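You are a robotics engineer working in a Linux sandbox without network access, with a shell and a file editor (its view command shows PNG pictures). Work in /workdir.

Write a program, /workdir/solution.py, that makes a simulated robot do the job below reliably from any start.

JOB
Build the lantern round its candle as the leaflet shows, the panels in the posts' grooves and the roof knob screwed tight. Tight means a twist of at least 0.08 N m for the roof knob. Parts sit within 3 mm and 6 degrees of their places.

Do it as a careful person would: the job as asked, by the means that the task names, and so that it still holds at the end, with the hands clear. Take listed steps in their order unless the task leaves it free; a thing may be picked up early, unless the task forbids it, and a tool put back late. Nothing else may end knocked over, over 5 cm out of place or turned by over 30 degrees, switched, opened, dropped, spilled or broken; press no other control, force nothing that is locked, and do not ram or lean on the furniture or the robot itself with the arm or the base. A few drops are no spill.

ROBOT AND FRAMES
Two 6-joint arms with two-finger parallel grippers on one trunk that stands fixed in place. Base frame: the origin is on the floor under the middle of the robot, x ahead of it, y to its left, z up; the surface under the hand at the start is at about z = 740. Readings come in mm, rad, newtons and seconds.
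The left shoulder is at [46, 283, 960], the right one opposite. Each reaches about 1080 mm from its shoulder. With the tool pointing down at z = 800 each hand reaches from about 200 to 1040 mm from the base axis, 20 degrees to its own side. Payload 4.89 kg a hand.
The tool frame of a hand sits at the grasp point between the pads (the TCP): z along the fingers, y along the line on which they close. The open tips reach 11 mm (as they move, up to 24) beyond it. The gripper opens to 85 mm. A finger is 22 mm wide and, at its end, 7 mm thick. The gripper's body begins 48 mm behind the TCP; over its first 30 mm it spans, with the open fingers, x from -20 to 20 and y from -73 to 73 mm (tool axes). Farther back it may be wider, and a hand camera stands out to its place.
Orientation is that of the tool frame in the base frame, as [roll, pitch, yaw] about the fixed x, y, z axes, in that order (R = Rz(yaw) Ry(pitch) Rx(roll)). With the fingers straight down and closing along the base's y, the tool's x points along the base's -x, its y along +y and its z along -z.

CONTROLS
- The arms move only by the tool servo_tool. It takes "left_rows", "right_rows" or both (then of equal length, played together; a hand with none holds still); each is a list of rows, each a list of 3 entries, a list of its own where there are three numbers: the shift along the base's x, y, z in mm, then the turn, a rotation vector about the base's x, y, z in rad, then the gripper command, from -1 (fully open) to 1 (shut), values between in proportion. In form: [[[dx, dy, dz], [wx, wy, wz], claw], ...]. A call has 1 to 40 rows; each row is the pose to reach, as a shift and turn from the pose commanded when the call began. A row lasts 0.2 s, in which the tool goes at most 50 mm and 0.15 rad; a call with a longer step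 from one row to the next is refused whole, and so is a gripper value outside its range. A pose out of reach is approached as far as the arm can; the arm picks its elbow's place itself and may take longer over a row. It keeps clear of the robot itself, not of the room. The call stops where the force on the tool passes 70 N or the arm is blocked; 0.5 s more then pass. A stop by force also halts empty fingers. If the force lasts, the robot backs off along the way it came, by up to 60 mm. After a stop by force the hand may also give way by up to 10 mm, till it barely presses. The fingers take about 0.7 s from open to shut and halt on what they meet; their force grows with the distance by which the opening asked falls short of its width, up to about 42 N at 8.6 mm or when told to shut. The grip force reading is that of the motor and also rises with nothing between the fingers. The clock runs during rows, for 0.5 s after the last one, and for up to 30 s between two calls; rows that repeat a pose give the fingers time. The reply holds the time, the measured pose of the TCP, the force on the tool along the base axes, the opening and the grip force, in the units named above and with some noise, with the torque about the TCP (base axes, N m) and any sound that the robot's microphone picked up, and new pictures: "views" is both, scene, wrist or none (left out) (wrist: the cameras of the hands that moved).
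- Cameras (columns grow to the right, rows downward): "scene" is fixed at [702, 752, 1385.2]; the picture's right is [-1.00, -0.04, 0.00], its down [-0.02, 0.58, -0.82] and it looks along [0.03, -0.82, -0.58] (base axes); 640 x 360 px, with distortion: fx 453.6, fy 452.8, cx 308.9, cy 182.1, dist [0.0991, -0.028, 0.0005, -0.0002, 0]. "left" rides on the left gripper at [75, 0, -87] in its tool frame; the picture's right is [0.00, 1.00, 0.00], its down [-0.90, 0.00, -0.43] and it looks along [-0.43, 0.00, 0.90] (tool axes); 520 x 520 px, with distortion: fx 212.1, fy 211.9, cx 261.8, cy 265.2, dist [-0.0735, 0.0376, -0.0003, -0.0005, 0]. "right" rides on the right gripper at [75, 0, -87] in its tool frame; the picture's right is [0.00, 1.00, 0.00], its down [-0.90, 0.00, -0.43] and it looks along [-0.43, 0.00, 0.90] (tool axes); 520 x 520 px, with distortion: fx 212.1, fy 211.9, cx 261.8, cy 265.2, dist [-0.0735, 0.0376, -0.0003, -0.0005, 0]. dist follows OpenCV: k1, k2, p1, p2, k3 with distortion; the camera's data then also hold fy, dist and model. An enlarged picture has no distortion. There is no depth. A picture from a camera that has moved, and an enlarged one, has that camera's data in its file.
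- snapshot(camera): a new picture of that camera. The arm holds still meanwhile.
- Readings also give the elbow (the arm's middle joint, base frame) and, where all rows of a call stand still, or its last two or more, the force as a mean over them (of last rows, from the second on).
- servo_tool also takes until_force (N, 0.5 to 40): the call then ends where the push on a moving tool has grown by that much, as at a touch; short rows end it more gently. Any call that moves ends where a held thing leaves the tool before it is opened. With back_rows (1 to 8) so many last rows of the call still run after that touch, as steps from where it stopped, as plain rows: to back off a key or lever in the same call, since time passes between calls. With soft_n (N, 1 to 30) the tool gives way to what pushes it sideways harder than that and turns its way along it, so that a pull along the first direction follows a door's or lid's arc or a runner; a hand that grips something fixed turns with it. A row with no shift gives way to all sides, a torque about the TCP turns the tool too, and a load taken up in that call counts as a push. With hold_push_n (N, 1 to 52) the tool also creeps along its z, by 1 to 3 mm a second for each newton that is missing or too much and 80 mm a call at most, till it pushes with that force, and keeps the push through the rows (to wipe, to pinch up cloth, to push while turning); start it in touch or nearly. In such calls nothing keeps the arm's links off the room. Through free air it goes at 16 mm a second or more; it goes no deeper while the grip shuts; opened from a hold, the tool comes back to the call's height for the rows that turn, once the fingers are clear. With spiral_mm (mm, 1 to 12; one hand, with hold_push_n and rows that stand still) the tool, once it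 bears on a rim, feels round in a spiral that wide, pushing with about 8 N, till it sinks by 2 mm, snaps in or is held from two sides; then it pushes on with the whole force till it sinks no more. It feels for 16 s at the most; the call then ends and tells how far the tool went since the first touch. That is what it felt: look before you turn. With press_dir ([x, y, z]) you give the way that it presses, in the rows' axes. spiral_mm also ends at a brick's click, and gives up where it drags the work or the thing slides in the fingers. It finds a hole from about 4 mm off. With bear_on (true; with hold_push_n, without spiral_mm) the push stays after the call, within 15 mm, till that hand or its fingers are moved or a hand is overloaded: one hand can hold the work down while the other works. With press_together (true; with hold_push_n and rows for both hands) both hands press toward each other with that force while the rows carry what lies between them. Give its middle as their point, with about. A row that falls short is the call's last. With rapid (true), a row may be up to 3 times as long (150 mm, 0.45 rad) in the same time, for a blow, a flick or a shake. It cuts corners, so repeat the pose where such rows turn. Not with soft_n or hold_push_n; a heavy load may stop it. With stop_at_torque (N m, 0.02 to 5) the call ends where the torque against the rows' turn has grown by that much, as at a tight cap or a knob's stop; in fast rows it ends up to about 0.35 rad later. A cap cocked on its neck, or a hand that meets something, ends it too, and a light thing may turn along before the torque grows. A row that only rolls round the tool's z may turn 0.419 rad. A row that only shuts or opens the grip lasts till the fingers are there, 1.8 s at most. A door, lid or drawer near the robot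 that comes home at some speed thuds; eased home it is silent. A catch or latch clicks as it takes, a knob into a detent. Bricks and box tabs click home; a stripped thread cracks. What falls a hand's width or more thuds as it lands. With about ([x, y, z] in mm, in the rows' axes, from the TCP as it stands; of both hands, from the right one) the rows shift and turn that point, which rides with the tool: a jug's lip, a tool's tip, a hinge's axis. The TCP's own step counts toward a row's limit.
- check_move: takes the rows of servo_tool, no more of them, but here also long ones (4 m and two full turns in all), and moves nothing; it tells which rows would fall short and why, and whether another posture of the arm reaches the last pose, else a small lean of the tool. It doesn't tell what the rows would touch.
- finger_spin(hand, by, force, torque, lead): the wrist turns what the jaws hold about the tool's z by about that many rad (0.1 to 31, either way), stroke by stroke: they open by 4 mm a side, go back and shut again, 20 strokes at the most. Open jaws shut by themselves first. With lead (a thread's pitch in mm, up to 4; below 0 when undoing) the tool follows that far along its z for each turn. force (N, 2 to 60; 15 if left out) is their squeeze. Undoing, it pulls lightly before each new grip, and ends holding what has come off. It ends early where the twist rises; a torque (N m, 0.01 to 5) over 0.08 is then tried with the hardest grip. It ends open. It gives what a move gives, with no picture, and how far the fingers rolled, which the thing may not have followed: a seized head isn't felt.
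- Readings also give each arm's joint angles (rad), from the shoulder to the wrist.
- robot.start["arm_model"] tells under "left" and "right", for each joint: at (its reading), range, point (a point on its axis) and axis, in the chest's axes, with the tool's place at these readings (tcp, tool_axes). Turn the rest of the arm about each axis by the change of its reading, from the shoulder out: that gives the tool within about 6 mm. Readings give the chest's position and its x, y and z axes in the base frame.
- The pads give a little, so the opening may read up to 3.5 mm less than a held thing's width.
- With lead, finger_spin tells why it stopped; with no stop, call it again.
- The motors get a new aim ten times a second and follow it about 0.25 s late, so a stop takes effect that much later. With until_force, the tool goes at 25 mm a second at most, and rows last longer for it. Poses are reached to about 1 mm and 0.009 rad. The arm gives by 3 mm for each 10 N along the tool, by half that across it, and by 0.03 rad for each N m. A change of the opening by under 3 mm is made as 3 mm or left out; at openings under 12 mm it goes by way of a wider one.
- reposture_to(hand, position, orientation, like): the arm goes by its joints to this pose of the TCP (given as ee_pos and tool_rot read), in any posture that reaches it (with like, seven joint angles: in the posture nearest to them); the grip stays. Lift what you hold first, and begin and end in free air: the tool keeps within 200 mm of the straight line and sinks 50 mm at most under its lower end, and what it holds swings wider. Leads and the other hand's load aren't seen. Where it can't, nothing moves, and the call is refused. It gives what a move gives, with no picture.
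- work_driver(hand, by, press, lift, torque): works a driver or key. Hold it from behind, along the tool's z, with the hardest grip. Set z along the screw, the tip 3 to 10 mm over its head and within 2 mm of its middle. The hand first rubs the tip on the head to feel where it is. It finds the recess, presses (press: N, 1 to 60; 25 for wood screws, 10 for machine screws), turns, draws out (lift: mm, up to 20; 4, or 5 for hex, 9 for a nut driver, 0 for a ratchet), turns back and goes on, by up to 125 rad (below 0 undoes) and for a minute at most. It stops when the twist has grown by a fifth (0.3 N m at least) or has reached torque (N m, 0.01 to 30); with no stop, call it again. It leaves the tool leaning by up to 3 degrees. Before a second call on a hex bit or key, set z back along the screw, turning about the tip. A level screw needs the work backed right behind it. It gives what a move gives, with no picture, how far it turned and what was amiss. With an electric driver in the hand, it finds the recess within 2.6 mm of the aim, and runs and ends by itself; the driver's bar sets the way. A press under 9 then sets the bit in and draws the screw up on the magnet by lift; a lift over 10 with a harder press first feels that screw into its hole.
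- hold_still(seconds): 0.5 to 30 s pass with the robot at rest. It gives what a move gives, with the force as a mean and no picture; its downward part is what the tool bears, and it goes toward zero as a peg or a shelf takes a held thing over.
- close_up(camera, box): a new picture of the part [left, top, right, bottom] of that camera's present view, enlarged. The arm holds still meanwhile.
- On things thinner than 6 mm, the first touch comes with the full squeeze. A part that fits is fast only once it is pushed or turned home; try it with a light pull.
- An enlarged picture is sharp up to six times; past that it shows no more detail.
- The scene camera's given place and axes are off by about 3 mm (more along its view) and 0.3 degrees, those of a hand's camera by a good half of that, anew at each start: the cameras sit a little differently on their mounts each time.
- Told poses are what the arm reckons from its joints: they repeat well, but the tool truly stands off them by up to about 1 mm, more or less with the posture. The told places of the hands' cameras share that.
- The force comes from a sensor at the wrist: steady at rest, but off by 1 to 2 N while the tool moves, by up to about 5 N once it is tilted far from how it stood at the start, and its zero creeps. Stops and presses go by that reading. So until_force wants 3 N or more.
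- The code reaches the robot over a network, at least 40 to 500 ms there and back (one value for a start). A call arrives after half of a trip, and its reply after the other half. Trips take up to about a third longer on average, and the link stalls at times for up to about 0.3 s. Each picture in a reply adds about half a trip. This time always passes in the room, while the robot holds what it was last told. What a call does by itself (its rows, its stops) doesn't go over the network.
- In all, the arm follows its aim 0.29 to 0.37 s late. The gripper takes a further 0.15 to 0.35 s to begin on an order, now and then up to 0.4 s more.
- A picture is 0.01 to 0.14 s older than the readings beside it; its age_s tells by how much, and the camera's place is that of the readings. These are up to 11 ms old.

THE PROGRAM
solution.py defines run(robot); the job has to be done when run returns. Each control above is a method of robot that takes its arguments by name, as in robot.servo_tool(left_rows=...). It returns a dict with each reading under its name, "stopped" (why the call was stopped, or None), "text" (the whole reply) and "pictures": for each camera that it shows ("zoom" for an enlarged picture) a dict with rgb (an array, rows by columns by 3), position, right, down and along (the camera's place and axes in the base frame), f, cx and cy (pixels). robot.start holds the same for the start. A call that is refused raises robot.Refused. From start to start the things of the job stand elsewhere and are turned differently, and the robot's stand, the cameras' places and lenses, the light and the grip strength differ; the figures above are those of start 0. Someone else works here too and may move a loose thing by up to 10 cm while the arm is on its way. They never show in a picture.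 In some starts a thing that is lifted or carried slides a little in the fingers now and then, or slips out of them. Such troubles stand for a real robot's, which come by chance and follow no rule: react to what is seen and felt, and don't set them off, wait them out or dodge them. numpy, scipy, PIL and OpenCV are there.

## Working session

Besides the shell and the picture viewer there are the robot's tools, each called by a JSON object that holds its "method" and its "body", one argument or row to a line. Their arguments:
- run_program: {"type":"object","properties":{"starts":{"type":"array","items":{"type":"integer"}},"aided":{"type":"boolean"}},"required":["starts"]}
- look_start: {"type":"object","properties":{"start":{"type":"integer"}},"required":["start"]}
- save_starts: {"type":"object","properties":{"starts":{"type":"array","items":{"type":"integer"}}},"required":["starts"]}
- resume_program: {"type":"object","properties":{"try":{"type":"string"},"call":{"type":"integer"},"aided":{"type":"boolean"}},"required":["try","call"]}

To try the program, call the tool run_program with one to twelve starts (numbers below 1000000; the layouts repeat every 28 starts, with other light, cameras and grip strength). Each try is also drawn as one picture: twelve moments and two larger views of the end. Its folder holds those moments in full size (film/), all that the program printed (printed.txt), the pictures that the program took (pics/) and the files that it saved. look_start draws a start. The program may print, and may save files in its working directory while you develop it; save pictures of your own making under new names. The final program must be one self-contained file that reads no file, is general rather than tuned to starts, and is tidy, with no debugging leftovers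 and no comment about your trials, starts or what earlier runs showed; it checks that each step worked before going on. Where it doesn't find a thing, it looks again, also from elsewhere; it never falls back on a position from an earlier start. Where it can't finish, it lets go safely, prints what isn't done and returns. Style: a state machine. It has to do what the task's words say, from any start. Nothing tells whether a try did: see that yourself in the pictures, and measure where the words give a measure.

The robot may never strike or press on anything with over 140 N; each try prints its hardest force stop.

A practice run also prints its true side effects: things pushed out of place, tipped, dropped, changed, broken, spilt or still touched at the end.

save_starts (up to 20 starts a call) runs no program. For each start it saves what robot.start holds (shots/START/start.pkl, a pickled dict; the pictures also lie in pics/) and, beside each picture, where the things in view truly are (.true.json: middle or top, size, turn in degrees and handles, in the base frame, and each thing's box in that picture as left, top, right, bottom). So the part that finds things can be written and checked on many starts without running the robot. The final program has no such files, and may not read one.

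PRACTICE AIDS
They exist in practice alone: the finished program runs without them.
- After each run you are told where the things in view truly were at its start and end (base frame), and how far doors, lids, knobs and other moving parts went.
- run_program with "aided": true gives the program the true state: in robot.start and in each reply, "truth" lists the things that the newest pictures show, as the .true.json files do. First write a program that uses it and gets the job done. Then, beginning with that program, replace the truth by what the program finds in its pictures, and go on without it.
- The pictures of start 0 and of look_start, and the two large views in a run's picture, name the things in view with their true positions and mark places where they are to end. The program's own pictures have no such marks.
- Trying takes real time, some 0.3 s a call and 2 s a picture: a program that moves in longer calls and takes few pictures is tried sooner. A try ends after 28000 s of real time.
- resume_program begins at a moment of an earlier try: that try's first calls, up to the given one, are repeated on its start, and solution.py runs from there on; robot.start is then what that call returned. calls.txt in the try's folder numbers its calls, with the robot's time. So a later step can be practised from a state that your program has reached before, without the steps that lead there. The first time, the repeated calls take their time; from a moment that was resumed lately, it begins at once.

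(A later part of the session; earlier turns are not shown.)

```bash
cd /workdir; cat src/a_head.py src/b_shapes.py src/c_kit.py
```

```text
"""Builds the lantern kit round its candle, as its leaflet shows.

The parts are found and measured by fitting their edges to the hand cameras' pictures. A state
machine takes them one by one, lines each up over its seat and lowers it by touch.
"""

import collections
import contextlib
import dataclasses
import functools
import itertools
import math

import cv2
import numpy as np
from scipy.optimize import least_squares, linear_sum_assignment
from scipy.sparse.csgraph import dijkstra
from scipy.spatial import ConvexHull
from scipy.spatial.transform import Rotation


class Trouble(Exception):
    """A step did not go as it should."""


class NoWay(Trouble):
    """A hand cannot get where it is to go; nothing has moved."""


# ---------------------------------------------------------------------------------------------
# Poses are 4 x 4 matrices in the base frame; lengths are in mm, angles in rad.
# ---------------------------------------------------------------------------------------------

X, Y, Z = np.eye(3)
DEG = math.pi / 180
QUARTER = math.pi / 2


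def vec(*values):
    return np.array(values, float)


def length(v):
    return np.linalg.norm(v, axis=-1)


def unit(v):
    return v / length(v)[..., None]


def pose(at=(0, 0, 0), turn=(0, 0, 0)):
    matrix = np.eye(4)
    matrix[:3, :3] = Rotation.from_rotvec(turn).as_matrix()
    matrix[:3, 3] = at
    return matrix


def inverse(matrix):
    return np.linalg.inv(matrix)


def place_of(matrix):
    return matrix[..., :3, 3].copy()


def turn_between(start, end):
    return Rotation.from_matrix(end[..., :3, :3] @ np.swapaxes(start[..., :3, :3], -1, -2)).as_rotvec()


def carry(matrix, points):
    return np.asarray(points, float) @ matrix[:3, :3].T + matrix[:3, 3]


def shifted(matrix, shift):
    moved = matrix.copy()
    moved[..., :3, 3] += shift
    return moved


def turned(matrix, turn, about):
    return pose(about, turn) @ pose(-np.asarray(about, float)) @ matrix


def tipped(matrix, turn):
    return turned(matrix, turn, place_of(matrix))


def between(start, end, shares):
    """Poses on the straight way from one pose to another."""
    poses = np.tile(start, (len(shares), 1, 1))
    poses[:, :3, :3] = Rotation.from_rotvec(np.outer(shares, turn_between(start, end))).as_matrix() @ start[:3, :3]
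    return shifted(poses, np.outer(shares, place_of(end) - place_of(start)))


def yaw_of(matrix):
    return math.atan2(matrix[1, 0] - matrix[0, 1], matrix[0, 0] + matrix[1, 1])


def tilt_of(matrix):
    return math.acos(np.clip(matrix[2, 2], -1, 1))


def fallen(matrix):
    return tilt_of(matrix) > 45 * DEG


def wrap(angle, period=2 * math.pi):
    return (angle + period / 2) % period - period / 2


def planar_fit(points, targets):
    """The level shift and turn that brings points nearest to their targets."""
    a, b = ((p - p.mean(axis=0)) @ (1, 1j, 0) for p in (points, targets))
    return shifted(turned(np.eye(4), np.angle((b * a.conj()).sum()) * Z, points.mean(axis=0)),
                   (targets - points).mean(axis=0) * (1, 1, 0))


def tool_pose(at, yaw=0.0, lean=0.0):
    """Fingers down; the yaw turns them, the lean tips them away from the camera."""
    return pose(at, yaw * Z) @ pose(turn=(math.pi - lean) * Y)


# ---------------------------------------------------------------------------------------------
# Shapes
# ---------------------------------------------------------------------------------------------

def rectangle(half_x, half_y, z):
    return vec((half_x, half_y, z), (-half_x, half_y, z), (-half_x, -half_y, z), (half_x, -half_y, z))


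def square(half, z, x=0.0, y=0.0):
    return rectangle(half, half, z) + (x, y, 0)


def circle(radius, z, corners=48):
    angles = np.arange(corners) * 2 * math.pi / corners
    return np.c_[radius * np.cos(angles), radius * np.sin(angles), np.full(corners, float(z))]


def box(low, high):
    return vec(*itertools.product(*zip(low, high)))


def lathe(*profile):
    """The corners of a round solid, from its (radius, z) pairs."""
    return np.vstack([circle(radius, z) for radius, z in profile])


def loop(corners):
    return list(zip(corners, np.roll(corners, -1, axis=0)))


def cage(lower, upper):
    return loop(lower) + loop(upper) + list(zip(lower, upper))


def sample(segments, spacing):
    """Points along the segments, each with its segment's direction."""
    points, tangents = [np.zeros((0, 3))], [np.zeros((0, 3))]
    for a, b in segments:
        count = max(1, round(length(b - a) / spacing))
        points.append(a + (np.arange(count)[:, None] + 0.5) / count * (b - a))
        tangents.append(np.tile(unit(b - a), (count, 1)))
    return np.vstack(points), np.vstack(tangents)


class Shape:
    """A thing as a camera sees it: sharp edges, round outlines and the convex solids that hide them."""

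    def __init__(self, solids=(), edges=(), spacing=3.0, rounds=(), hollow=False):
        self.solids, self.edges, self.spacing, self.rounds = list(solids), list(edges), spacing, list(rounds)
        hulls = self.solids + [corners[::3] for corners in self.rounds if not hollow]
        self.planes = [np.unique(ConvexHull(corners).equations.round(6), axis=0) for corners in hulls]
        self.corners = np.vstack(hulls)
        self.low, self.high = self.corners.min(axis=0), self.corners.max(axis=0)
        self.middle = (self.low + self.high) / 2
        self.points, self.tangents = sample(self.edges, spacing)
        skin = np.r_[self.corners, self.points]
        self.skin = skin[np.unique(skin // 12, axis=0, return_index=True)[1]]

    def outline(self, eye):
        """Edge points and directions for an eye given in the shape's own frame."""
        segments = []
        for corners in self.rounds:
            seen = Rotation.align_vectors([Z], [corners.mean(axis=0) - eye])[0].apply(corners - eye)
            segments += loop(corners[ConvexHull(seen[:, :2] / seen[:, 2:]).vertices])
        points, tangents = sample(segments, self.spacing)
        return np.r_[self.points, points], np.r_[self.tangents, tangents]

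    def hides(self, eye, points, skin=0.4):
        """Which sight lines from the eye to the points pass through the shape (all in its frame)."""
        hidden = np.zeros(len(points), bool)
        for planes in self.planes:
            start = planes[:, :3] @ eye + planes[:, 3] + skin
            slope = (points - eye) @ planes[:, :3].T
            slope[np.abs(slope) < 1e-9] = 1e-9
            crossing = -start / slope
            enter = np.where(slope < 0, crossing, 0).max(axis=1)
            leave = np.where(slope > 0, crossing, 1).min(axis=1)
            hidden |= np.maximum(enter, 0) < np.minimum(leave, 1)
        return hidden

    def gap(self, points, radii, enough):
        """How far balls (in the shape's frame) stay off it at the least; below zero they cut into it."""
        gaps = length(np.maximum(np.maximum(self.low - points, points - self.high), 0))
        near = gaps - radii < enough
        depths = np.min([(points[near] @ p[:, :3].T + p[:, 3]).max(axis=1) for p in self.planes], axis=0)
        gaps[near] = np.where(gaps[near] > 0, np.maximum(gaps[near], depths), depths)
        return gaps - radii


def merged(items):
    """One shape from several, each given with its pose."""
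    def gathered(name):
        return [carry(where, piece) for shape, where in items for piece in getattr(shape, name)]

    return Shape(gathered("solids"), gathered("edges"), 3.0, gathered("rounds"))


def in_sight(eye, points, blockers):
    seen = np.ones(len(points), bool)
    for shape, where in blockers:
        back = inverse(where)
        seen[seen] = ~shape.hides(carry(back, eye), carry(back, points[seen]), -0.3)
    return seen


def fingertip(width):
    """How far the fingertips reach beyond the TCP at this opening."""
    return math.sqrt(57.2 ** 2 - (width / 2 - 5.7) ** 2) - 32.9


@functools.lru_cache
def gripper_shape(width):
    """What the gripper hides from its camera, in the tool frame."""
    tip, half = fingertip(width), max(width, 0.0) / 2
    solids = [box((-25, -45, -130), (25, 45, -62))]
    for side in (vec(1, -1, 1), vec(1, 1, 1)):
        solids.append(side * box((-11, half, tip - 38), (11, half + 8, tip)))
        solids.append(side * box((-8, half, tip - 38), (8, half + 15, tip - 6)))
        solids.append(side * np.r_[box((-14, half, tip - 48), (14, half + 27, tip - 35)),
                                   box((-20, 5, -80), (20, 55 + half * 0.45, -55))])
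    return Shape(solids)


def gripper_balls(width):
    """Balls (x, y, z, radius) that stand for the fingers, the body, the camera and the flange."""
    tip, half = fingertip(width), max(width, 0.0) / 2
    finger = [(x, half + 4, tip - z, 4) for x in (-7, 0, 7) for z in (4, 11, 18, 26, 34)]
    finger += [(x, half + 11, tip - z, 4) for x in (-4, 4) for z in (11, 19, 27, 35)]
    finger += [(0, half + 14, tip - 48, 14), (0, 42 + half / 3, -72, 19), (0, 22, -70, 22)]
    body = [(0, 0, -70, 22), (0, 0, -105, 42), (0, 0, -150, 46), (0, 0, -195, 46), (0, 0, -242, 48),
            (-50, 0, -105, 30), (48, 0, -108, 16), (80, 0, -98, 29)]
    return np.r_[vec(*finger), vec(*finger) * (1, -1, 1, 1), vec(*body)]


# ---------------------------------------------------------------------------------------------
# The kit. Each part's origin is the middle of its foot, with z up.
# ---------------------------------------------------------------------------------------------

BENCH_TOP = 740.0
BOARD_TOP = BENCH_TOP + 9
PITCH = 58.0           # from the lantern's axis to a post's or a panel's middle
ROUND = 18             # a round part counts as one with so many equal sides


def quarters(matrix):
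    return [pose(turn=k * QUARTER * Z) @ matrix for k in range(4)]


def base_shape():
    edges = cage(square(82, 1.2), square(82, 30)) + loop(circle(28.8, 30))
    for x, y, _ in square(PITCH, 0):
        edges += loop(square(11.5, 30, x, y))
    return Shape([box((-82, -82, 0), (82, 82, 30))], edges)


def post_shape():
    """A square bar with grooves in its faces +x and +y."""
    section = vec((-11, -11, 0), (11, -11, 0), (11, -3.6, 0), (6, -3.6, 0), (6, 3.6, 0), (11, 3.6, 0),
                  (11, 11, 0), (3.6, 11, 0), (3.6, 6, 0), (-3.6, 6, 0), (-3.6, 11, 0), (-11, 11, 0))
    solids = [box((-11, -11, 0), (6, 6, 140)), box((-11, -11, 0), (11, -3.6, 140)),
              box((-11, -11, 0), (-3.6, 11, 140)), box((3.6, 3.6, 0), (11, 11, 140))]
    return Shape(solids, cage(section, section + 140 * Z), 2.0)


def panel_shape():
    """A frame in the x-z plane, with two diagonal bars."""
    solids = [box((-51.5, -3, 0), (-37.5, 3, 115)), box((37.5, -3, 0), (51.5, 3, 115)),
              box((-51.5, -3, 0), (51.5, 3, 14)), box((-51.5, -3, 101), (51.5, 3, 115))]
    for side in (-1, 1):
        ends = (side * 41, 10), (-side * 41, 105)
        solids.append(vec(*[(x + dx, y, z) for x, z in ends for dx in (-5, 5) for y in (-2.5, 2.5)]))
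    edges = cage(rectangle(51.5, 3, 0), rectangle(51.5, 3, 115))
    for y in (-3, 3):
        edges += [(vec(x, y, 24), vec(x, y, 91)) for x in (-37.5, 37.5)]
        edges += [(vec(-28, y, z), vec(28, y, z)) for z in (14, 101)]
    for x, z in (51.5, 0), (51.5, 115), (37.5, 115):      # held, it is seen edge on: its short edges tell the most
        for side, y in itertools.product((-1, 1), (-1, -0.4, 0.4, 1)):
            edges.append((vec(side * x, y - 0.2, z), vec(side * x, y + 0.2, z)))
    return Shape(solids, edges)


def frame_shape():
    rails = [carry(where, box((44.3, -78, 0), (78, 78, 18))) for where in quarters(pose())]
    return Shape(rails, cage(square(78, 0), square(78, 18)) + cage(square(44.3, 1), square(44.3, 18)))


def roof_shape():
    """A plug for the frame's opening, a hipped roof, a block and the knob's stud."""
    solids = [box((-43, -43, 0), (43, 43, 8)), np.r_[square(75, 8), square(74, 12), square(22, 43.2)],
              box((-19, -19, 43), (19, 19, 61.2))]
    edges = cage(square(74, 12), square(22, 43.2)) + loop(square(75, 8)) + cage(square(19, 43.2), square(19, 61.2))
    return Shape(solids, edges, rounds=[lathe((2.8, 62), (2.8, 85.5))])


def dish_shape():
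    rings = [loop(circle(radius, z, 12)) for radius in (23.4, 28) for z in (0, 17)]
    solids = [np.vstack(wall) for wall in zip(*rings)] + [lathe((26, 0), (26, 5.5))[::4]]
    edges = loop(circle(28, 17)) + loop(circle(23.75, 17)) + loop(circle(22.6, 5.5))
    return Shape(solids, edges, 2.0, [lathe((26.8, 0), (28, 1.3), (28, 17))], hollow=True)


def candle_shape():
    wick = box((-1, -1, 70), (1, 1, 77))
    return Shape([wick], loop(circle(21.6, 69.6)), 2.0, [lathe((21.4, 0), (21.9, 0.6), (21.9, 69), (21, 70))])


def dome_shape():
    edges = loop(circle(27.05, 8.4)) + loop(circle(4.55, 14, 16))
    return Shape([], edges, 2.0, [lathe((26, 0), (27.05, 1), (27.05, 8.4), (11, 14))])


def knob_shape():
    edges = loop(circle(9.05, 0, 24)) + loop(circle(4.4, 0, 16))
    return Shape([], edges, 1.5, [lathe((9.6, 0), (13.5, 6), (14, 13), (13.55, 18), (9.3, 23), (4, 26))])


def plate(half_x, half_y, low, high, spacing=3.0):
    return Shape([box((-half_x, -half_y, low), (half_x, half_y, high))], loop(rectangle(half_x, half_y, high)), spacing)


class Kind:
    """A sort of thing: its shape, how many turns about z leave it the same, and how it is gripped.

    A hold is the point that the fingertips reach down to, with the yaw of the fingers; the
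    leans, in degrees, stand in the order in which they are liked. A rack has slots for other things.
    """

    def __init__(self, name, shape, sides, count=1, width=0.0, holds=(), leans=(), slots=()):
        self.name, self.shape, self.sides, self.count, self.width, self.slots = name, shape, sides, count, width, slots
        self.opening = width + 17
        tips = holds[0][0][2] if holds else 0.0
        self.grasp = shape.corners[length(shape.corners[:, :2]) > 8, 2].max() - tips    # how far the pads cover it
        self.rise = shape.high[2] - tips + 12                               # till the fingers are clear of it
        self.lift = 28.0 if count > 1 else 14.0                             # till it is clear of its rack or the board
        self.turns = np.array([pose(turn=k * 2 * math.pi / sides * Z) for k in range(sides)])
        grips, dislikes = [], []
        for (at, yaw), (rank, lean) in itertools.product(holds, enumerate(leans)):
            sine = math.sin(lean * DEG)
            ends = pose(at, yaw * Z) @ tool_pose((12 * sine, 0, 11 * abs(sine)), 0, lean * DEG)
            grips.append(self.turns @ ends @ pose(-fingertip(width) * Z))
            dislikes.append((4 + 300 / self.grasp ** 1.2) * rank + abs(at[0]))
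        self.grips, self.dislikes = np.array(grips), np.array(dislikes)     # tool poses, by hold and by turn

    def resting(self, at, tilt, heading):
        """Its pose when it rests with its middle over a point, tilted towards a heading."""
        where = pose(turn=heading * Z) @ pose(turn=tilt * Y) @ pose(-self.shape.middle)
        return shifted(where, at - carry(where, self.shape.corners)[:, 2].min() * Z)

    def waist_grips(self, height):
        """Grips by which it can be turned over, from all round its axis and all along it."""
        angles = (0, 20, 38, 45, 52, 70, 90, 110, 128, 135, 142)
        turns = self.turns if self.sides == ROUND else np.array(quarters(pose()))
        inset = pose((self.width / 2 - 8.5 - fingertip(self.width)) * Z)
        return np.array([turns @ tool_pose(height * Z, 0, angle * DEG) @ inset
                         for angle in angles + tuple(-angle for angle in angles[1:])])


LEANS = (0, 10, -10, 20, -20, 30, -30, 38, -38, 45)
FORWARD_LEANS = (10, 0, 20, -10, 30, -20, 38, -30, 45, -38)
BASE = Kind("base", base_shape(), 4)
DISH = Kind("dish", dish_shape(), ROUND, 1, 56, [((0, 0, 7), 0)], LEANS)
CANDLE = Kind("candle", candle_shape(), ROUND, 1, 44, [((0, 0, 37), 0)], FORWARD_LEANS)
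POST = Kind("post", post_shape(), 1, 4, 22, [((0, 0, 108), k * QUARTER) for k in range(4)], FORWARD_LEANS)
PANEL = Kind("panel", panel_shape(), 2, 4, 6, [((x, 0, 89), 0) for x in (0, -22, 22)], LEANS)
FRAME = Kind("top frame", frame_shape(), 4, 1, 33.7, [((0, y, 2.5), 0) for y in (-61.15, 61.15)], FORWARD_LEANS[:6])
ROOF = Kind("roof", roof_shape(), 4, 1, 38, [((0, 0, 45.5), 0)], FORWARD_LEANS[:6])
DOME = Kind("dome", dome_shape(), ROUND, 1, 53, [((0, 0, 2), 0)], LEANS[:5])
KNOB = Kind("knob", knob_shape(), ROUND, 1, 27.5, [((0, 0, 2.5), 0)], LEANS[:1])
BOARD = Kind("work board", plate(175, 450, -9, 0, 8.0), 2)
POST_RACK = Kind("post rack", plate(55, 55, 0, 20), 4, slots=[(POST, at) for at in quarters(pose((33, 33, 4)))])
PANEL_RACK = Kind("panel rack", plate(95, 62, 0, 20), 2,
                  slots=[(PANEL, pose((x, 0, 4), QUARTER * Z)) for x in (-75, -25, 25, 75)])
POST_TOP = Shape(POST.shape.solids, [edge for edge in POST.shape.edges if min(edge[0][2], edge[1][2]) > 0], 1.0)
PLAIN_POST = Shape([box((-11, -11, 0), (11, 11, 140))], cage(square(11, 0), square(11, 140)))
RACKS = {POST: POST_RACK, PANEL: PANEL_RACK}
TILTS = {KNOB: (0, 86, 124, 152, 180), POST: (90, 82, 74)}     # in degrees: how a part that fell over may rest
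WAIST_GRIPS = {KNOB: KNOB.waist_grips(13), POST: POST.waist_grips(120)}
KIT = BASE, FRAME, PANEL_RACK, POST_RACK, ROOF, PANEL, POST, CANDLE, DOME, DISH, KNOB


class Thing:
    def __init__(self, kind, where):
        self.kind, self.shape, self.where = kind, kind.shape, where

    @property
    def corners(self):
        return carry(self.where, self.shape.corners)


class Seat:
    """A part's place, in the base's frame, with the marks on the things that bear it.

    The part goes in from depth mm above that place, and is then screwed on by thread mm more.
    """

    def __init__(self, kind, where, depth=0.0, marks=(), thread=0.0):
        self.kind, self.where, self.depth, self.marks, self.thread = kind, where, depth, marks, thread
        self.thing = None


def leaflet():
    """The seats, step by step."""
    base = Seat(BASE, pose())
    dish = Seat(DISH, pose(24 * Z), 6, [(base, circle(29, 30, 8))])
    candle = Seat(CANDLE, pose(29.5 * Z), 11.5, [(dish, circle(23.75, 41, 8))])
    posts = [Seat(POST, where, 18, [(base, carry(where, square(11.5, 18)))])
             for where in quarters(pose((-PITCH, -PITCH, 12)))]
    panels = [Seat(PANEL, where, 122, [(posts[k], carry(where, [(-52, 0, 122)])),
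                                       (posts[(k + 1) % 4], carry(where, [(52, 0, 122)]))])
              for k, where in enumerate(quarters(pose((0, -PITCH, 30))))]
    frame = Seat(FRAME, pose(146 * Z), 6, [(post, carry(post.where, [140 * Z])) for post in posts])
    roof = Seat(ROOF, pose(156 * Z), 8, [(frame, square(44.3, 164))])
    dome = Seat(DOME, pose(218 * Z), 24, [(roof, vec(242 * Z))])
    knob = Seat(KNOB, pose(238 * Z), 3.6, [(roof, vec(242 * Z))], 6)
    return [[base], [dish], [candle], posts, panels, [frame], [roof], [dome], [knob]]
```

```bash
cd /workdir; cat src/d_vision.py src/e_arm.py src/f_ways.py
```

```text
# ---------------------------------------------------------------------------------------------
# Seeing: shapes are fitted to the edges in the hand cameras' pictures.
# ---------------------------------------------------------------------------------------------

def camera_pose(picture):
    told = np.eye(4)
    told[:3, :3] = Rotation.from_matrix(np.c_[picture["right"], picture["down"], picture["along"]]).as_matrix()
    told[:3, 3] = picture["position"]
    return told


def lookup(image, pixels):
    """The image's values at these pixels (any shape ending in 2)."""
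    flat = pixels.reshape(-1, 2).astype(np.float32)
    padded = np.resize(flat, (-(-len(flat) // 512), 512, 2))
    values = cv2.remap(image, padded, None, cv2.INTER_LINEAR, borderMode=cv2.BORDER_REPLICATE)
    return values.reshape(padded.shape[0] * 512, -1)[:len(flat)].reshape(pixels.shape[:-1] + (-1,))


def edge_field(image, blur):
    """Each pixel's edge as strength * (cos, sin) of twice its normal's angle; soft shadows count little."""
    def tensor(sigma):
        smooth = cv2.GaussianBlur(image, (0, 0), sigma)
        dx, dy = (cv2.Sobel(smooth, cv2.CV_32F, *order) / 8 for order in ((1, 0), (0, 1)))
        return (dx * dx).sum(axis=2), (dy * dy).sum(axis=2), (dx * dy).sum(axis=2)

    xx, yy, xy = tensor(0.9)
    wide = tensor(2.7)
    sharp = np.maximum(np.sqrt(xx + yy) - np.sqrt(wide[0] + wide[1]) - 0.3, 0)
    field = np.dstack([xx - yy, 2 * xy]) * (sharp / (sharp + 2.0) / (xx + yy + 1e-6))[..., None]
    return cv2.GaussianBlur(field, (0, 0), blur) * max(1.0, math.hypot(blur, 1.2) / 1.2) if blur > 0.3 else field


class View:
    """An enlarged (hence undistorted) picture, its camera and the things that may stand in the way."""

    def __init__(self, picture, tool, mount, blockers):
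        self.rgb = np.asarray(picture["rgb"], np.float32)
        self.image = cv2.GaussianBlur(16 * np.sqrt(self.rgb + 8), (0, 0), 0.7)
        self.f, self.centre = picture["f"], vec(picture["cx"], picture["cy"])
        self.tool, self.camera, self.blockers = tool, tool @ mount, blockers

    def project(self, points):
        local = carry(inverse(self.camera), points)
        depth = np.maximum(local[..., 2], 1.0)
        return self.centre + self.f * local[..., :2] / depth[..., None], depth

    def inside(self, pixels, border=3):
        return ((pixels > border) & (pixels < vec(*self.rgb.shape[1::-1]) - 1 - border)).all(axis=-1)

    def sees(self, points, others=()):
        seen = self.inside(self.project(points)[0])
        seen[seen] = in_sight(place_of(self.camera), points[seen], self.blockers + list(others))
        return seen

    def trace(self, shape, where, others=()):
        """The visible edge points of a shape: their places, pixels, picture normals and mm per pixel."""
        eye = carry(inverse(where), place_of(self.camera))
        points, tangents = shape.outline(eye)
        free = ~shape.hides(eye, points)
        points, tangents = carry(where, points[free]), tangents[free] @ where[:3, :3].T
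        pixels, depth = self.project(points)
        along = self.project(points + tangents)[0] - pixels
        keep = self.sees(points, others) & (length(along) * depth / self.f > 0.12)
        return points[keep], pixels[keep], unit(along[keep, ::-1] * (-1, 1)), depth[keep] / self.f

    def leverage(self, points, normals, grain, pivot):
        """How far (in mm) edge points seem to move along their normals with each part of a twist about a pivot."""
        pixels = self.project(points)[0]
        slopes = np.stack([((self.project(points + 0.1 * axis)[0] - pixels) * normals).sum(axis=1) * 10 * grain
                           for axis in (X, Y, Z)], axis=1)
        return np.c_[slopes, np.cross(points - pivot, slopes)]

    def peaks(self, pixels, normals, reach, count=4):
        """The strongest edges along each normal: their offsets in pixels and strengths from 0 to 1."""
        steps = np.arange(-reach - 2, reach + 3)
        across = normals[:, ::-1] * (-1, 1)
        grid = pixels[:, None] + steps[:, None] * normals[:, None]
        profile = sum(lookup(self.image, grid + k * across[:, None]) for k in (-2, -0.7, 0.7, 2)) / 4
        slope = length(profile[:, 2:] - profile[:, :-2]) / 2
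        left, middle, right = slope[:, :-2], slope[:, 1:-1], slope[:, 2:]
        offsets = steps[2:-2] + 0.5 * (left - right) / np.minimum(left - 2 * middle + right, -1e-6)
        nearby = cv2.dilate(slope.astype(np.float32), np.ones((1, 7), np.uint8))[:, 1:-1]
        strength = np.where((middle > left) & (middle >= right) & (middle > 0.4 * nearby), middle, 0)
        best = np.argsort(-strength, axis=1)[:, :count]
        strength = np.maximum(np.take_along_axis(strength, best, axis=1) - 1.0, 0)
        return np.clip(np.take_along_axis(offsets, best, axis=1), -reach, reach), strength / (strength + 2.5)


def nudged(where, twist, pivot):
    return shifted(turned(where, twist[3:], pivot), twist[:3])


def match(view, shape, where, others, reach, pivot):
    """Edge candidates for a shape: how each point moves with a twist about the pivot, offsets, strengths."""
    points, pixels, normals, grain = view.trace(shape, where, others)
    if not len(points):
        return np.zeros((0, 6)), np.zeros((0, 4)), np.zeros((0, 4)), grain
    offsets, strengths = view.peaks(pixels, normals, int(np.clip(reach / np.median(grain), 4, 60)))
    return view.leverage(points, normals, grain, pivot), offsets * grain[:, None], strengths, grain


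def importance(rows):
    """Weights for edge points, given how they move with a twist: one counts more if it tells what no other does."""
    rows = rows * (1, 1, 1, 0.02, 0.02, 0.02)
    say = (rows * np.linalg.solve(rows.T @ rows + 0.3 * np.eye(6), rows.T).T).sum(axis=1)
    return 0.4 / max(len(rows), 1) + 0.6 * say / max(say.sum(), 1e-9)


def support(view, shape, where, others=()):
    """The share of a shape's visible edges that the picture bears out."""
    rows, offsets, strengths, grain = match(view, shape, where, others, 1.0, carry(where, shape.middle))
    near = np.abs(offsets) < np.maximum(1.3 * grain, 0.35)[:, None]
    return importance(rows) @ np.minimum((strengths * near).max(axis=1, initial=0) * 3, 1)


def refine(view, shape, guess, freedom, others=(), reach=2.0, pivot=None, start=None):
    """Fits a pose to the edges near it. The freedom's columns are the twists expected of the guess."""
    pivot = carry(guess, shape.middle) if pivot is None else pivot
    amount = np.zeros(freedom.shape[1]) if start is None else start.copy()
    for window in (reach, reach / 2, reach / 4, 0.0):
        rows, offsets, strengths, grain = match(view, shape, nudged(guess, freedom @ amount, pivot), others,
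                                                1.5 * window + 0.8, pivot + (freedom @ amount)[:3])
        rows, step = rows @ freedom, np.zeros_like(amount)
        for width in window * vec(0.7, 0.6, 0.5, 0.4, 0.35):
            sigma = np.maximum(width, np.maximum(0.8 * grain, 0.15))
            weights = strengths * np.exp(-0.5 * ((offsets - (rows @ step)[:, None]) / sigma[:, None]) ** 2)
            weights *= (shape.spacing / 8 / np.maximum(0.5 * grain, 0.15) ** 2 / (weights.sum(axis=1) + 0.15))[:, None]
            normal = rows.T @ (weights.sum(axis=1)[:, None] * rows) + np.eye(len(amount))
            step = np.linalg.solve(normal, rows.T @ (weights * offsets).sum(axis=1) - amount)
        amount += step
    return nudged(guess, freedom @ amount, pivot)


def freedoms(shift=(0, 0, 0), turn=(0, 0, 0), axes=np.eye(3)):
    """Expected errors along and about three axes (the columns of axes), as twists."""
    columns = [np.r_[axis * size, 0, 0, 0] for axis, size in zip(axes.T, shift) if size]
    columns += [np.r_[0, 0, 0, axis * size] for axis, size in zip(axes.T, turn) if size]
    return np.array(columns).T


def locate(view, shape, guess, freedom, others=(), pivot=None):
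    """Searches up to twice the freedom around a guess; gives the best pose and its support."""
    pivot = carry(guess, shape.middle) if pivot is None else pivot
    points, _, normals, grain = view.trace(shape, guess, others)
    if len(points) <= 5:
        return guess, 0.0
    travel = vec(*[np.sqrt(((twist[:3] + np.cross(twist[3:], points - pivot)) ** 2).sum(axis=1).mean())
                   for twist in freedom.T])
    stride = 0.7
    while np.prod(2 * np.floor(2 * travel / stride) + 1) > 4000:
        stride *= 1.1
    amounts = vec(*itertools.product(*[np.arange(-(2 * t // stride), 2 * t // stride + 1) * stride / max(t, 1e-9)
                                       for t in travel]))
    twists = amounts @ freedom.T
    turns = Rotation.from_rotvec(twists[:, 3:]).as_matrix()
    weights = importance(view.leverage(points, normals, grain, pivot))
    pick = np.searchsorted(weights.cumsum(), np.linspace(0.002, 0.998, 150) * weights.sum())
    pixels = view.project((points[pick] - pivot) @ turns.transpose(0, 2, 1) + pivot + twists[:, None, :3])[0]
    field = lookup(edge_field(view.image, 0.4 * stride / np.median(grain)), pixels)
    nx, ny = normals[pick].T
    agreement = (field[..., 0] * (nx * nx - ny * ny) + field[..., 1] * 2 * nx * ny) * view.inside(pixels)
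    scores = np.clip(agreement, -0.2, 0.8).mean(axis=1) - 0.004 * (amounts ** 2).sum(axis=1)
    best = guess, -1.0
    for _ in range(3):
        top = np.argmax(scores)
        if scores[top] > -np.inf:
            found = refine(view, shape, guess, freedom, others, max(1.2, stride), pivot, amounts[top])
            best = max(best, (found, support(view, shape, found, others)), key=lambda result: result[1])
            scores[length((amounts - amounts[top]) * travel) < 1.8 * stride] = -np.inf
    return best


def fit(view, shape, guess, choices, others, pivot):
    """Tries searches from the narrowest on: each is a handicap, a drop from the guess and a freedom.

    A wider one has to be better by its handicap.
    """
    best, bar = (guess, 0.0), -1.0
    for handicap, drop, freedom in choices:
        if bar + handicap < 1:
            where, share = locate(view, shape, shifted(guess, -drop * Z), freedom, others, pivot - drop * Z)
            if share - handicap > bar:
                best, bar = (where, share), share - handicap
    return best


def scan(view, shape, stance, turn, cell=2.0):
    """Poses of a shape in one stance, anywhere in a picture, the likeliest first."""
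    eyes = carry(inverse(stance), place_of(stance) + circle(100, 500, 4))
    points, tangents = shape.outline(eyes.mean(axis=0))
    keep = np.all([~shape.hides(eye, points) for eye in eyes], axis=0) & (np.abs(tangents @ stance[2, :3]) < 0.1)
    points, tangents = points[keep] @ stance[:3, :3].T, tangents[keep] @ stance[:3, :3].T
    xs, ys = (place_of(view.camera)[k] + np.arange(-half, half, cell / 2) for k, half in ((0, 400), (1, 560)))
    floor = np.dstack([*np.meshgrid(xs, ys, indexing="ij"), np.full((len(xs), len(ys)), stance[2, 3])])
    levels, fields = points[:, 2].round(), {}
    for level in np.unique(levels):
        if (levels == level).mean() > 0.08:
            field = edge_field(lookup(view.image, view.project(floor + level * Z)[0]), 1.6)[::2, ::2]
            coarse = floor[::8, ::8] + level * Z
            seen = cv2.erode(view.sees(coarse.reshape(-1, 3)).reshape(coarse.shape[:2]).astype(np.float32), None)
            fields[level] = field * cv2.resize(seen, field.shape[1::-1])[..., None]
    radius = length(points[:, :2]).max()
    half = int(radius / cell) + 2
    best, yaws = np.zeros((len(xs) // 2, len(ys) // 2), np.float32), 0.0
    for yaw in np.linspace(-turn / 2, turn / 2, math.ceil(turn * radius / 3.5) + 1):
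        cells = (carry(pose(turn=yaw * Z), points)[:, :2] / cell).round().astype(int) + half
        phase = (tangents @ (1, 1j, 0) * np.exp(1j * yaw)) ** 2
        score, channels = 0.0, enumerate((phase.real, -phase.imag))
        for (level, field), (channel, weight) in itertools.product(fields.items(), channels):
            kernel = np.zeros((2 * half + 1,) * 2, np.float32)
            np.add.at(kernel, tuple(cells[levels == level].T), weight[levels == level] / len(points))
            score += cv2.filter2D(field[..., channel], -1, kernel, borderType=cv2.BORDER_CONSTANT)
        best, yaws = np.maximum(best, score), np.where(score > best, yaw, yaws)
    peaks = np.argwhere((best == cv2.dilate(best, np.ones((7, 7), np.uint8))) & (best > 0.35 * best.max()))
    return [pose(floor[2 * i, 2 * j], yaws[i, j] * Z) @ shifted(stance, -place_of(stance))
            for i, j in sorted(peaks, key=lambda peak: -best[tuple(peak)])]


# ---------------------------------------------------------------------------------------------
# The arms
# ---------------------------------------------------------------------------------------------

OPEN = 85.0
CAMERA_MOUNT = pose((75, 0, -87), -25.47 * DEG * Y) @ pose(turn=QUARTER * Z)
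UPPER_ARM, FOREARM, WRIST_OFFSET, WRIST_LINK, HAND_LENGTH = 425.0, 392.2, 133.5, 100.0, 242.0


class Hand:
    """One arm with its gripper and camera."""

    def __init__(self, robot, side):
        self.robot, self.side, self.sign = robot, side, 1 if side == "left" else -1
        self.lens = robot.start["pictures"][side]
        self.shoulder = vec(*robot.start["chest position"]) + robot.start["arm_model"][side]["point"][0]
        self.home = tool_pose((460, 330 * self.sign, 1080))
        self.mount = CAMERA_MOUNT       # how the camera truly sits on the gripper
        self.offset = np.zeros(3)       # brings this arm's reckoning in line with the bench's height
        self.calibrated = False
        self.claw = -1.0
        self.load, self.grip = None, None       # the thing held, and its pose in the tool frame
        self.read(robot.start)
        self.aim = self.told
        self.drift = place_of(camera_pose(self.lens) @ inverse(CAMERA_MOUNT)) - place_of(self.told)

    def read(self, reply):
        def reading(name):
            return np.array(reply[f"{self.side}_{name}"], float)

        self.told = pose(reading("ee_pos"), Rotation.from_euler("xyz", reading("tool_rot")).as_rotvec())
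        self.width = float(reading("grip_width"))
        self.stopped = reply["stopped"]
        if self.load:
            self.load.where = self.tool @ self.grip

    @property
    def tool(self):
        return shifted(self.told, self.drift + self.offset)

    @property
    def aimed(self):
        """Where the tool is bound for: the arm lands on it in small steps, now short and now over."""
        return shifted(self.aim, self.drift + self.offset)

    def posture(self, tools):
        """For tool poses: what is left of the reach (mm), the wrist's roll, and balls along the arm."""
        along = tools[:, :3, 2]
        wrist = place_of(tools) - HAND_LENGTH * along - self.shoulder
        swing = np.arctan2(wrist[:, 1], wrist[:, 0])
        swing += self.sign * np.arcsin(WRIST_OFFSET / np.maximum(length(wrist[:, :2]), WRIST_OFFSET))
        out = np.c_[np.cos(swing), np.sin(swing), 0 * swing]
        across = np.cross(Z, out)
        link = unit(np.cross(along, across))
        corner = wrist - WRIST_LINK * link
        end = corner + self.sign * WRIST_OFFSET * across
        span = length(end)
        roll = np.arctan2((tools[:, :3, 1] * link).sum(axis=1), -(tools[:, :3, 0] * link).sum(axis=1))
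        slack = np.min([UPPER_ARM + FOREARM - span, span - 250, 200 * (2.9 - np.abs(roll)),
                        400 * (0.93 - np.abs((along * across).sum(axis=1)))], axis=0)
        bend = np.arccos(np.clip((span ** 2 + UPPER_ARM ** 2 - FOREARM ** 2) / (2 * span * UPPER_ARM), -1, 1))
        rise = np.arcsin(end[:, 2] / span) + bend
        elbow = UPPER_ARM * (np.cos(rise)[:, None] * out + np.sin(rise)[:, None] * Z)
        centres = [corner, (corner + wrist) / 2, (corner + end) / 2] + [end + k / 4 * (elbow - end) for k in range(5)]
        return slack, roll, np.stack(centres, axis=1) + self.shoulder, vec(46, 44, 44, 44, 44, 44, 46, 58)

    def shift(self, shift, turn=(0, 0, 0), step=40.0, **options):
        """Moves straight on from the pose now commanded."""
        shift, turn = np.asarray(shift, float), np.asarray(turn, float)
        count = min(39, math.ceil(max(length(shift) / step, length(turn) / min(0.14, step / 150), 1)))
        rows = [[(shift * k / count).tolist(), (turn * k / count).tolist(), self.claw]
                for k in [*range(1, count + 1), count]]
        self.read(self.robot.servo_tool(**{self.side + "_rows": rows}, **options))
        aim = shifted(turned(self.aim, turn, place_of(self.aim)), shift)
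        miss, twist = place_of(self.told) - place_of(aim), turn_between(aim, self.told)
        twist *= 1.0 if length(twist) > 0.8 * DEG else 0.25 * turn.any()
        self.aim = shifted(turned(aim, twist, place_of(aim)), miss * np.where(np.abs(miss) > 1.0, 1.0, 0.25))
        if self.load and (self.width < self.load.kind.width - 5 or "left the tool" in str(self.stopped)):
            name, self.load = self.load.kind.name, None
            raise Trouble(f"the {name} has left the fingers")

    def move(self, goal, **options):
        self.shift(place_of(goal) - place_of(self.aimed), turn_between(self.aim, goal), **options)

    def jaws(self, width):
        claw = float(np.clip(1 - 2 * width / OPEN, -1, 1))
        if claw != self.claw:
            self.claw = claw
            self.shift((0, 0, 0))

    def feel(self, drop, step, force=4.0):
        """Goes down until something is touched; tells whether it was."""
        self.shift(-drop * Z, step=step, until_force=force)
        return bool(self.stopped)

    def settle(self, goal, point):
        """Brings the load to a pose, minding above all this point of it."""
        turn = turn_between(self.load.where, goal)
        if length(turn) > 0.45 * DEG:
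            self.shift(place_of(goal @ inverse(self.grip) - self.aimed), turn, 5.0, until_force=8.0)
        shift = carry(goal, point) - carry(self.load.where, point) - place_of(self.aimed - self.tool)
        if length(shift) > 0.15:
            self.shift(shift, step=5.0, until_force=8.0)

    def spin(self, angle, torque):
        """Screws on what is between the fingers; tells whether the torque was reached."""
        reply = self.robot.finger_spin(hand=self.side, by=angle, force=20, torque=torque, lead=math.copysign(1, angle))
        self.read(reply)
        self.aim, self.claw = self.told, 1 - 2 * self.width / OPEN
        return "torque asked for" in reply["text"]

    def sees(self, tool, points, others):
        """Which points the camera would have in sight with the tool at this pose."""
        camera = tool @ self.mount
        local = carry(inverse(camera), points)
        own = [(gripper_shape(round(self.width)), tool)] + ([(self.load.shape, tool @ self.grip)] if self.load else [])
        framed = np.abs(local[:, :2]).max(axis=1) < 1.1 * local[:, 2]
        return framed & in_sight(place_of(camera), points, own + others)

    def look(self, points, margin=5.0):
        """An enlarged picture that takes in these points."""
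        local = carry(inverse(self.tool @ self.mount), np.reshape(points, (-1, 3)))
        depth = np.maximum(local[:, 2:], 20.0)
        flat = np.r_[(local[:, :2] - margin) / depth, (local[:, :2] + margin) / depth].clip(-1.3, 1.3)
        pixels = vec(self.lens["cx"], self.lens["cy"]) + self.lens["f"] * flat
        size = self.lens["rgb"].shape[0]
        half = np.clip(np.ptp(pixels, axis=0).max() / 2, size / 12, size / 2)
        middle = np.clip((pixels.min(axis=0) + pixels.max(axis=0)) / 2, half, size - half)
        corners = [int(round(v)) for v in np.r_[middle - half, middle + half]]
        picture = self.robot.close_up(camera=self.side, box=corners)["pictures"]["zoom"]
        tool = camera_pose(picture) @ inverse(CAMERA_MOUNT)
        self.drift += 0.5 * (place_of(tool) - place_of(self.told) - self.drift)
        tool = shifted(tool, self.offset)
        return View(picture, tool, self.mount, [(gripper_shape(round(self.width)), tool)])

    def aiming(self, tool, point, distance):
        """A tool pose, shifted so that the camera has a point before it, just clear of the fingers."""
        return shifted(tool, point - carry(tool @ self.mount, distance * vec(0, -0.1, 1)))


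# ---------------------------------------------------------------------------------------------
# Finding ways and grips
# ---------------------------------------------------------------------------------------------

MARGIN = 30.0          # a gap smaller than this begins to cost
SAG = 22.0             # a load is given this much room to slide down in the fingers
BARRED = 1000.0        # the cost from which a pose is out of the question


def price(gaps, margin=MARGIN):
    return 12 * (np.clip(margin - gaps, 0, margin) / margin) ** 3 + np.where(gaps < 0.5, BARRED * (1.5 - gaps), 0)


def risk(hand, tools, obstacles, width=None):
    """The cost, per mm of way, of each tool pose. A load's sagged twin adds to it, but bars nothing."""
    slack, roll, arm, radii = hand.posture(tools)
    balls = gripper_balls(hand.width if width is None else width)
    skin = carry(hand.grip, hand.load.shape.skin) if hand.load else np.zeros((0, 3))
    points = np.r_[skin - SAG * hand.grip[:3, 2], skin, balls[:, :3]] if hand.load else balls[:, :3]
    centres = np.concatenate([points @ tools[:, :3, :3].transpose(0, 2, 1) + place_of(tools)[:, None], arm], axis=1)
    radii = np.r_[np.zeros(2 * len(skin)), balls[:, 3], radii]
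    least = np.where(np.arange(len(radii)) < len(skin), 1.0, -np.inf)
    low, high = centres.min(axis=0) - radii[:, None] - MARGIN, centres.max(axis=0) + radii[:, None] + MARGIN
    cost = price(slack + 2, 23.0) + 2 * np.maximum(np.abs(roll) - 1.7, 0) ** 2 + 0.05 * roll ** 2
    for shape, where in obstacles:
        corners = carry(where, shape.corners)
        near = ((low < corners.max(axis=0)) & (high > corners.min(axis=0))).all(axis=1)
        if near.any():
            gaps = shape.gap(carry(inverse(where), centres[:, near]), radii[near], MARGIN)
            cost += price(np.maximum(gaps, least[near]).min(axis=1))
    return cost


def distance(start, end):
    return length(place_of(end) - place_of(start)) + 120 * length(turn_between(start, end))


def stopovers(hand, start, goal):
    """Poses by way of which a route may go."""
    nodes = [shifted(end, way * far) for end in (start, goal) for far in (25, 60, 110, 170, 230)
             for way in (Z, -end[:3, 2])[:1 + (end[2, 2] > -0.99)]]
    a, b = place_of(start), place_of(goal)
    stances = [start, goal, tool_pose((0, 0, 0), 0, 15 * DEG)]
    for share, back, height in itertools.product((0, 0.5, 1), (0, 90, 200), (-50, 30, 110)):
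        at = a + share * (b - a)
        at[2] = max(a[2], b[2], 1000) + height
        at -= back * unit((at - hand.shoulder) * (1, 1, 0))
        nodes += [shifted(stance, at - place_of(stance)) for stance in stances]
    return np.array(nodes)


def route(hand, goal, obstacles):
    """The cheapest chain of straight moves to a pose, each with its highest risk."""
    nodes = np.r_[[hand.aimed, goal], stopovers(hand, hand.aimed, goal)]
    risks = risk(hand, nodes, obstacles)
    limit = max(BARRED, 1.2 * risks[0])
    if risks[1] >= BARRED:
        raise NoWay(f"the {hand.side} hand has no room where it is to go")
    nodes = nodes[risks < limit]
    spans = distance(nodes[:, None].repeat(len(nodes), 1).reshape(-1, 4, 4),
                     np.tile(nodes, (len(nodes), 1, 1))).reshape(len(nodes), -1)
    toll = 120 + 8 * np.minimum(risks[risks < limit], 12)
    costs, tried = spans + toll, {}
    for _ in range(600):
        total, before = dijkstra(costs, indices=0, return_predecessors=True)
        if not np.isfinite(total[1]):
            break
        chain = [1]
        while chain[0] != 0:
            chain.insert(0, before[chain[0]])
        hops = list(zip(chain, chain[1:]))
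        if all(hop in tried for hop in hops):
            return [(nodes[j], tried[i, j]) for i, j in hops]
        for i, j in set(hops) - set(tried):
            count = math.ceil(spans[i, j] / 8) + 1
            along = risk(hand, between(nodes[i], nodes[j], (np.arange(count) + 0.5) / count), obstacles)
            barred = along >= np.where(np.arange(count) < 3 * (i == 0), limit, BARRED)
            costs[i, j] += np.inf if barred.any() else np.minimum(along, 30).mean() * spans[i, j]
            tried[i, j] = along.max()
    raise NoWay(f"the {hand.side} hand finds no way")


def raised(hand, tools, height):
    """Tool poses moved up; at the end of the reach also tipped, about the load's foot, to stay within it."""
    foot = pose(place_of(hand.grip)) if hand.load else pose()
    poses = shifted(tools, height * Z).reshape(-1, 4, 4) @ foot
    axes = np.cross(unit((place_of(poses) - hand.shoulder) * (1, 1, 0)), Z)
    for _ in range(int(height // 8)):
        short = hand.posture(poses @ inverse(foot))[0] < 5
        poses[:, :3, :3] = Rotation.from_rotvec(axes * DEG * short[:, None]).as_matrix() @ poses[:, :3, :3]
    return (poses @ inverse(foot)).reshape(tools.shape)


def grip_costs(hand, kind, grips, where, obstacles, lift):
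    """What each grip costs on a thing at this pose: open round it, open above it, and lifting it."""
    tools = (where @ grips).reshape(-1, 4, 4)
    costs = risk(hand, tools, obstacles, kind.opening) + risk(hand, raised(hand, tools, lift), obstacles, kind.width)
    for share in 0.4, 1.0:
        costs += risk(hand, raised(hand, tools, share * kind.rise), obstacles + [(kind.shape, where)], kind.opening)
    return 6 * costs.reshape(grips.shape[:2])


@dataclasses.dataclass(order=True)
class Plan:
    """How a part is carried to its seat, or to a depot on the board where it is gripped anew.

    Its two grips are alike but for a turn that leaves the part the same.
    """

    cost: float
    hand: Hand = dataclasses.field(compare=False)
    part: Thing = dataclasses.field(compare=False)
    hold: int = dataclasses.field(compare=False)
    pick_grip: np.ndarray = dataclasses.field(compare=False)
    place_grip: np.ndarray = dataclasses.field(compare=False)
    tip: float = dataclasses.field(compare=False, default=0.0)
    depot: np.ndarray = dataclasses.field(compare=False, default=None)


def best_plan(hand, part, grips, pick_costs, place_costs, **more):
    totals = pick_costs.min(axis=1) + place_costs.min(axis=1)
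    hold = np.argmin(totals)
    pick_grip, place_grip = (grips[hold, np.argmin(costs[hold])] for costs in (pick_costs, place_costs))
    return Plan(totals[hold], hand, part, hold, pick_grip, place_grip, **more)
```

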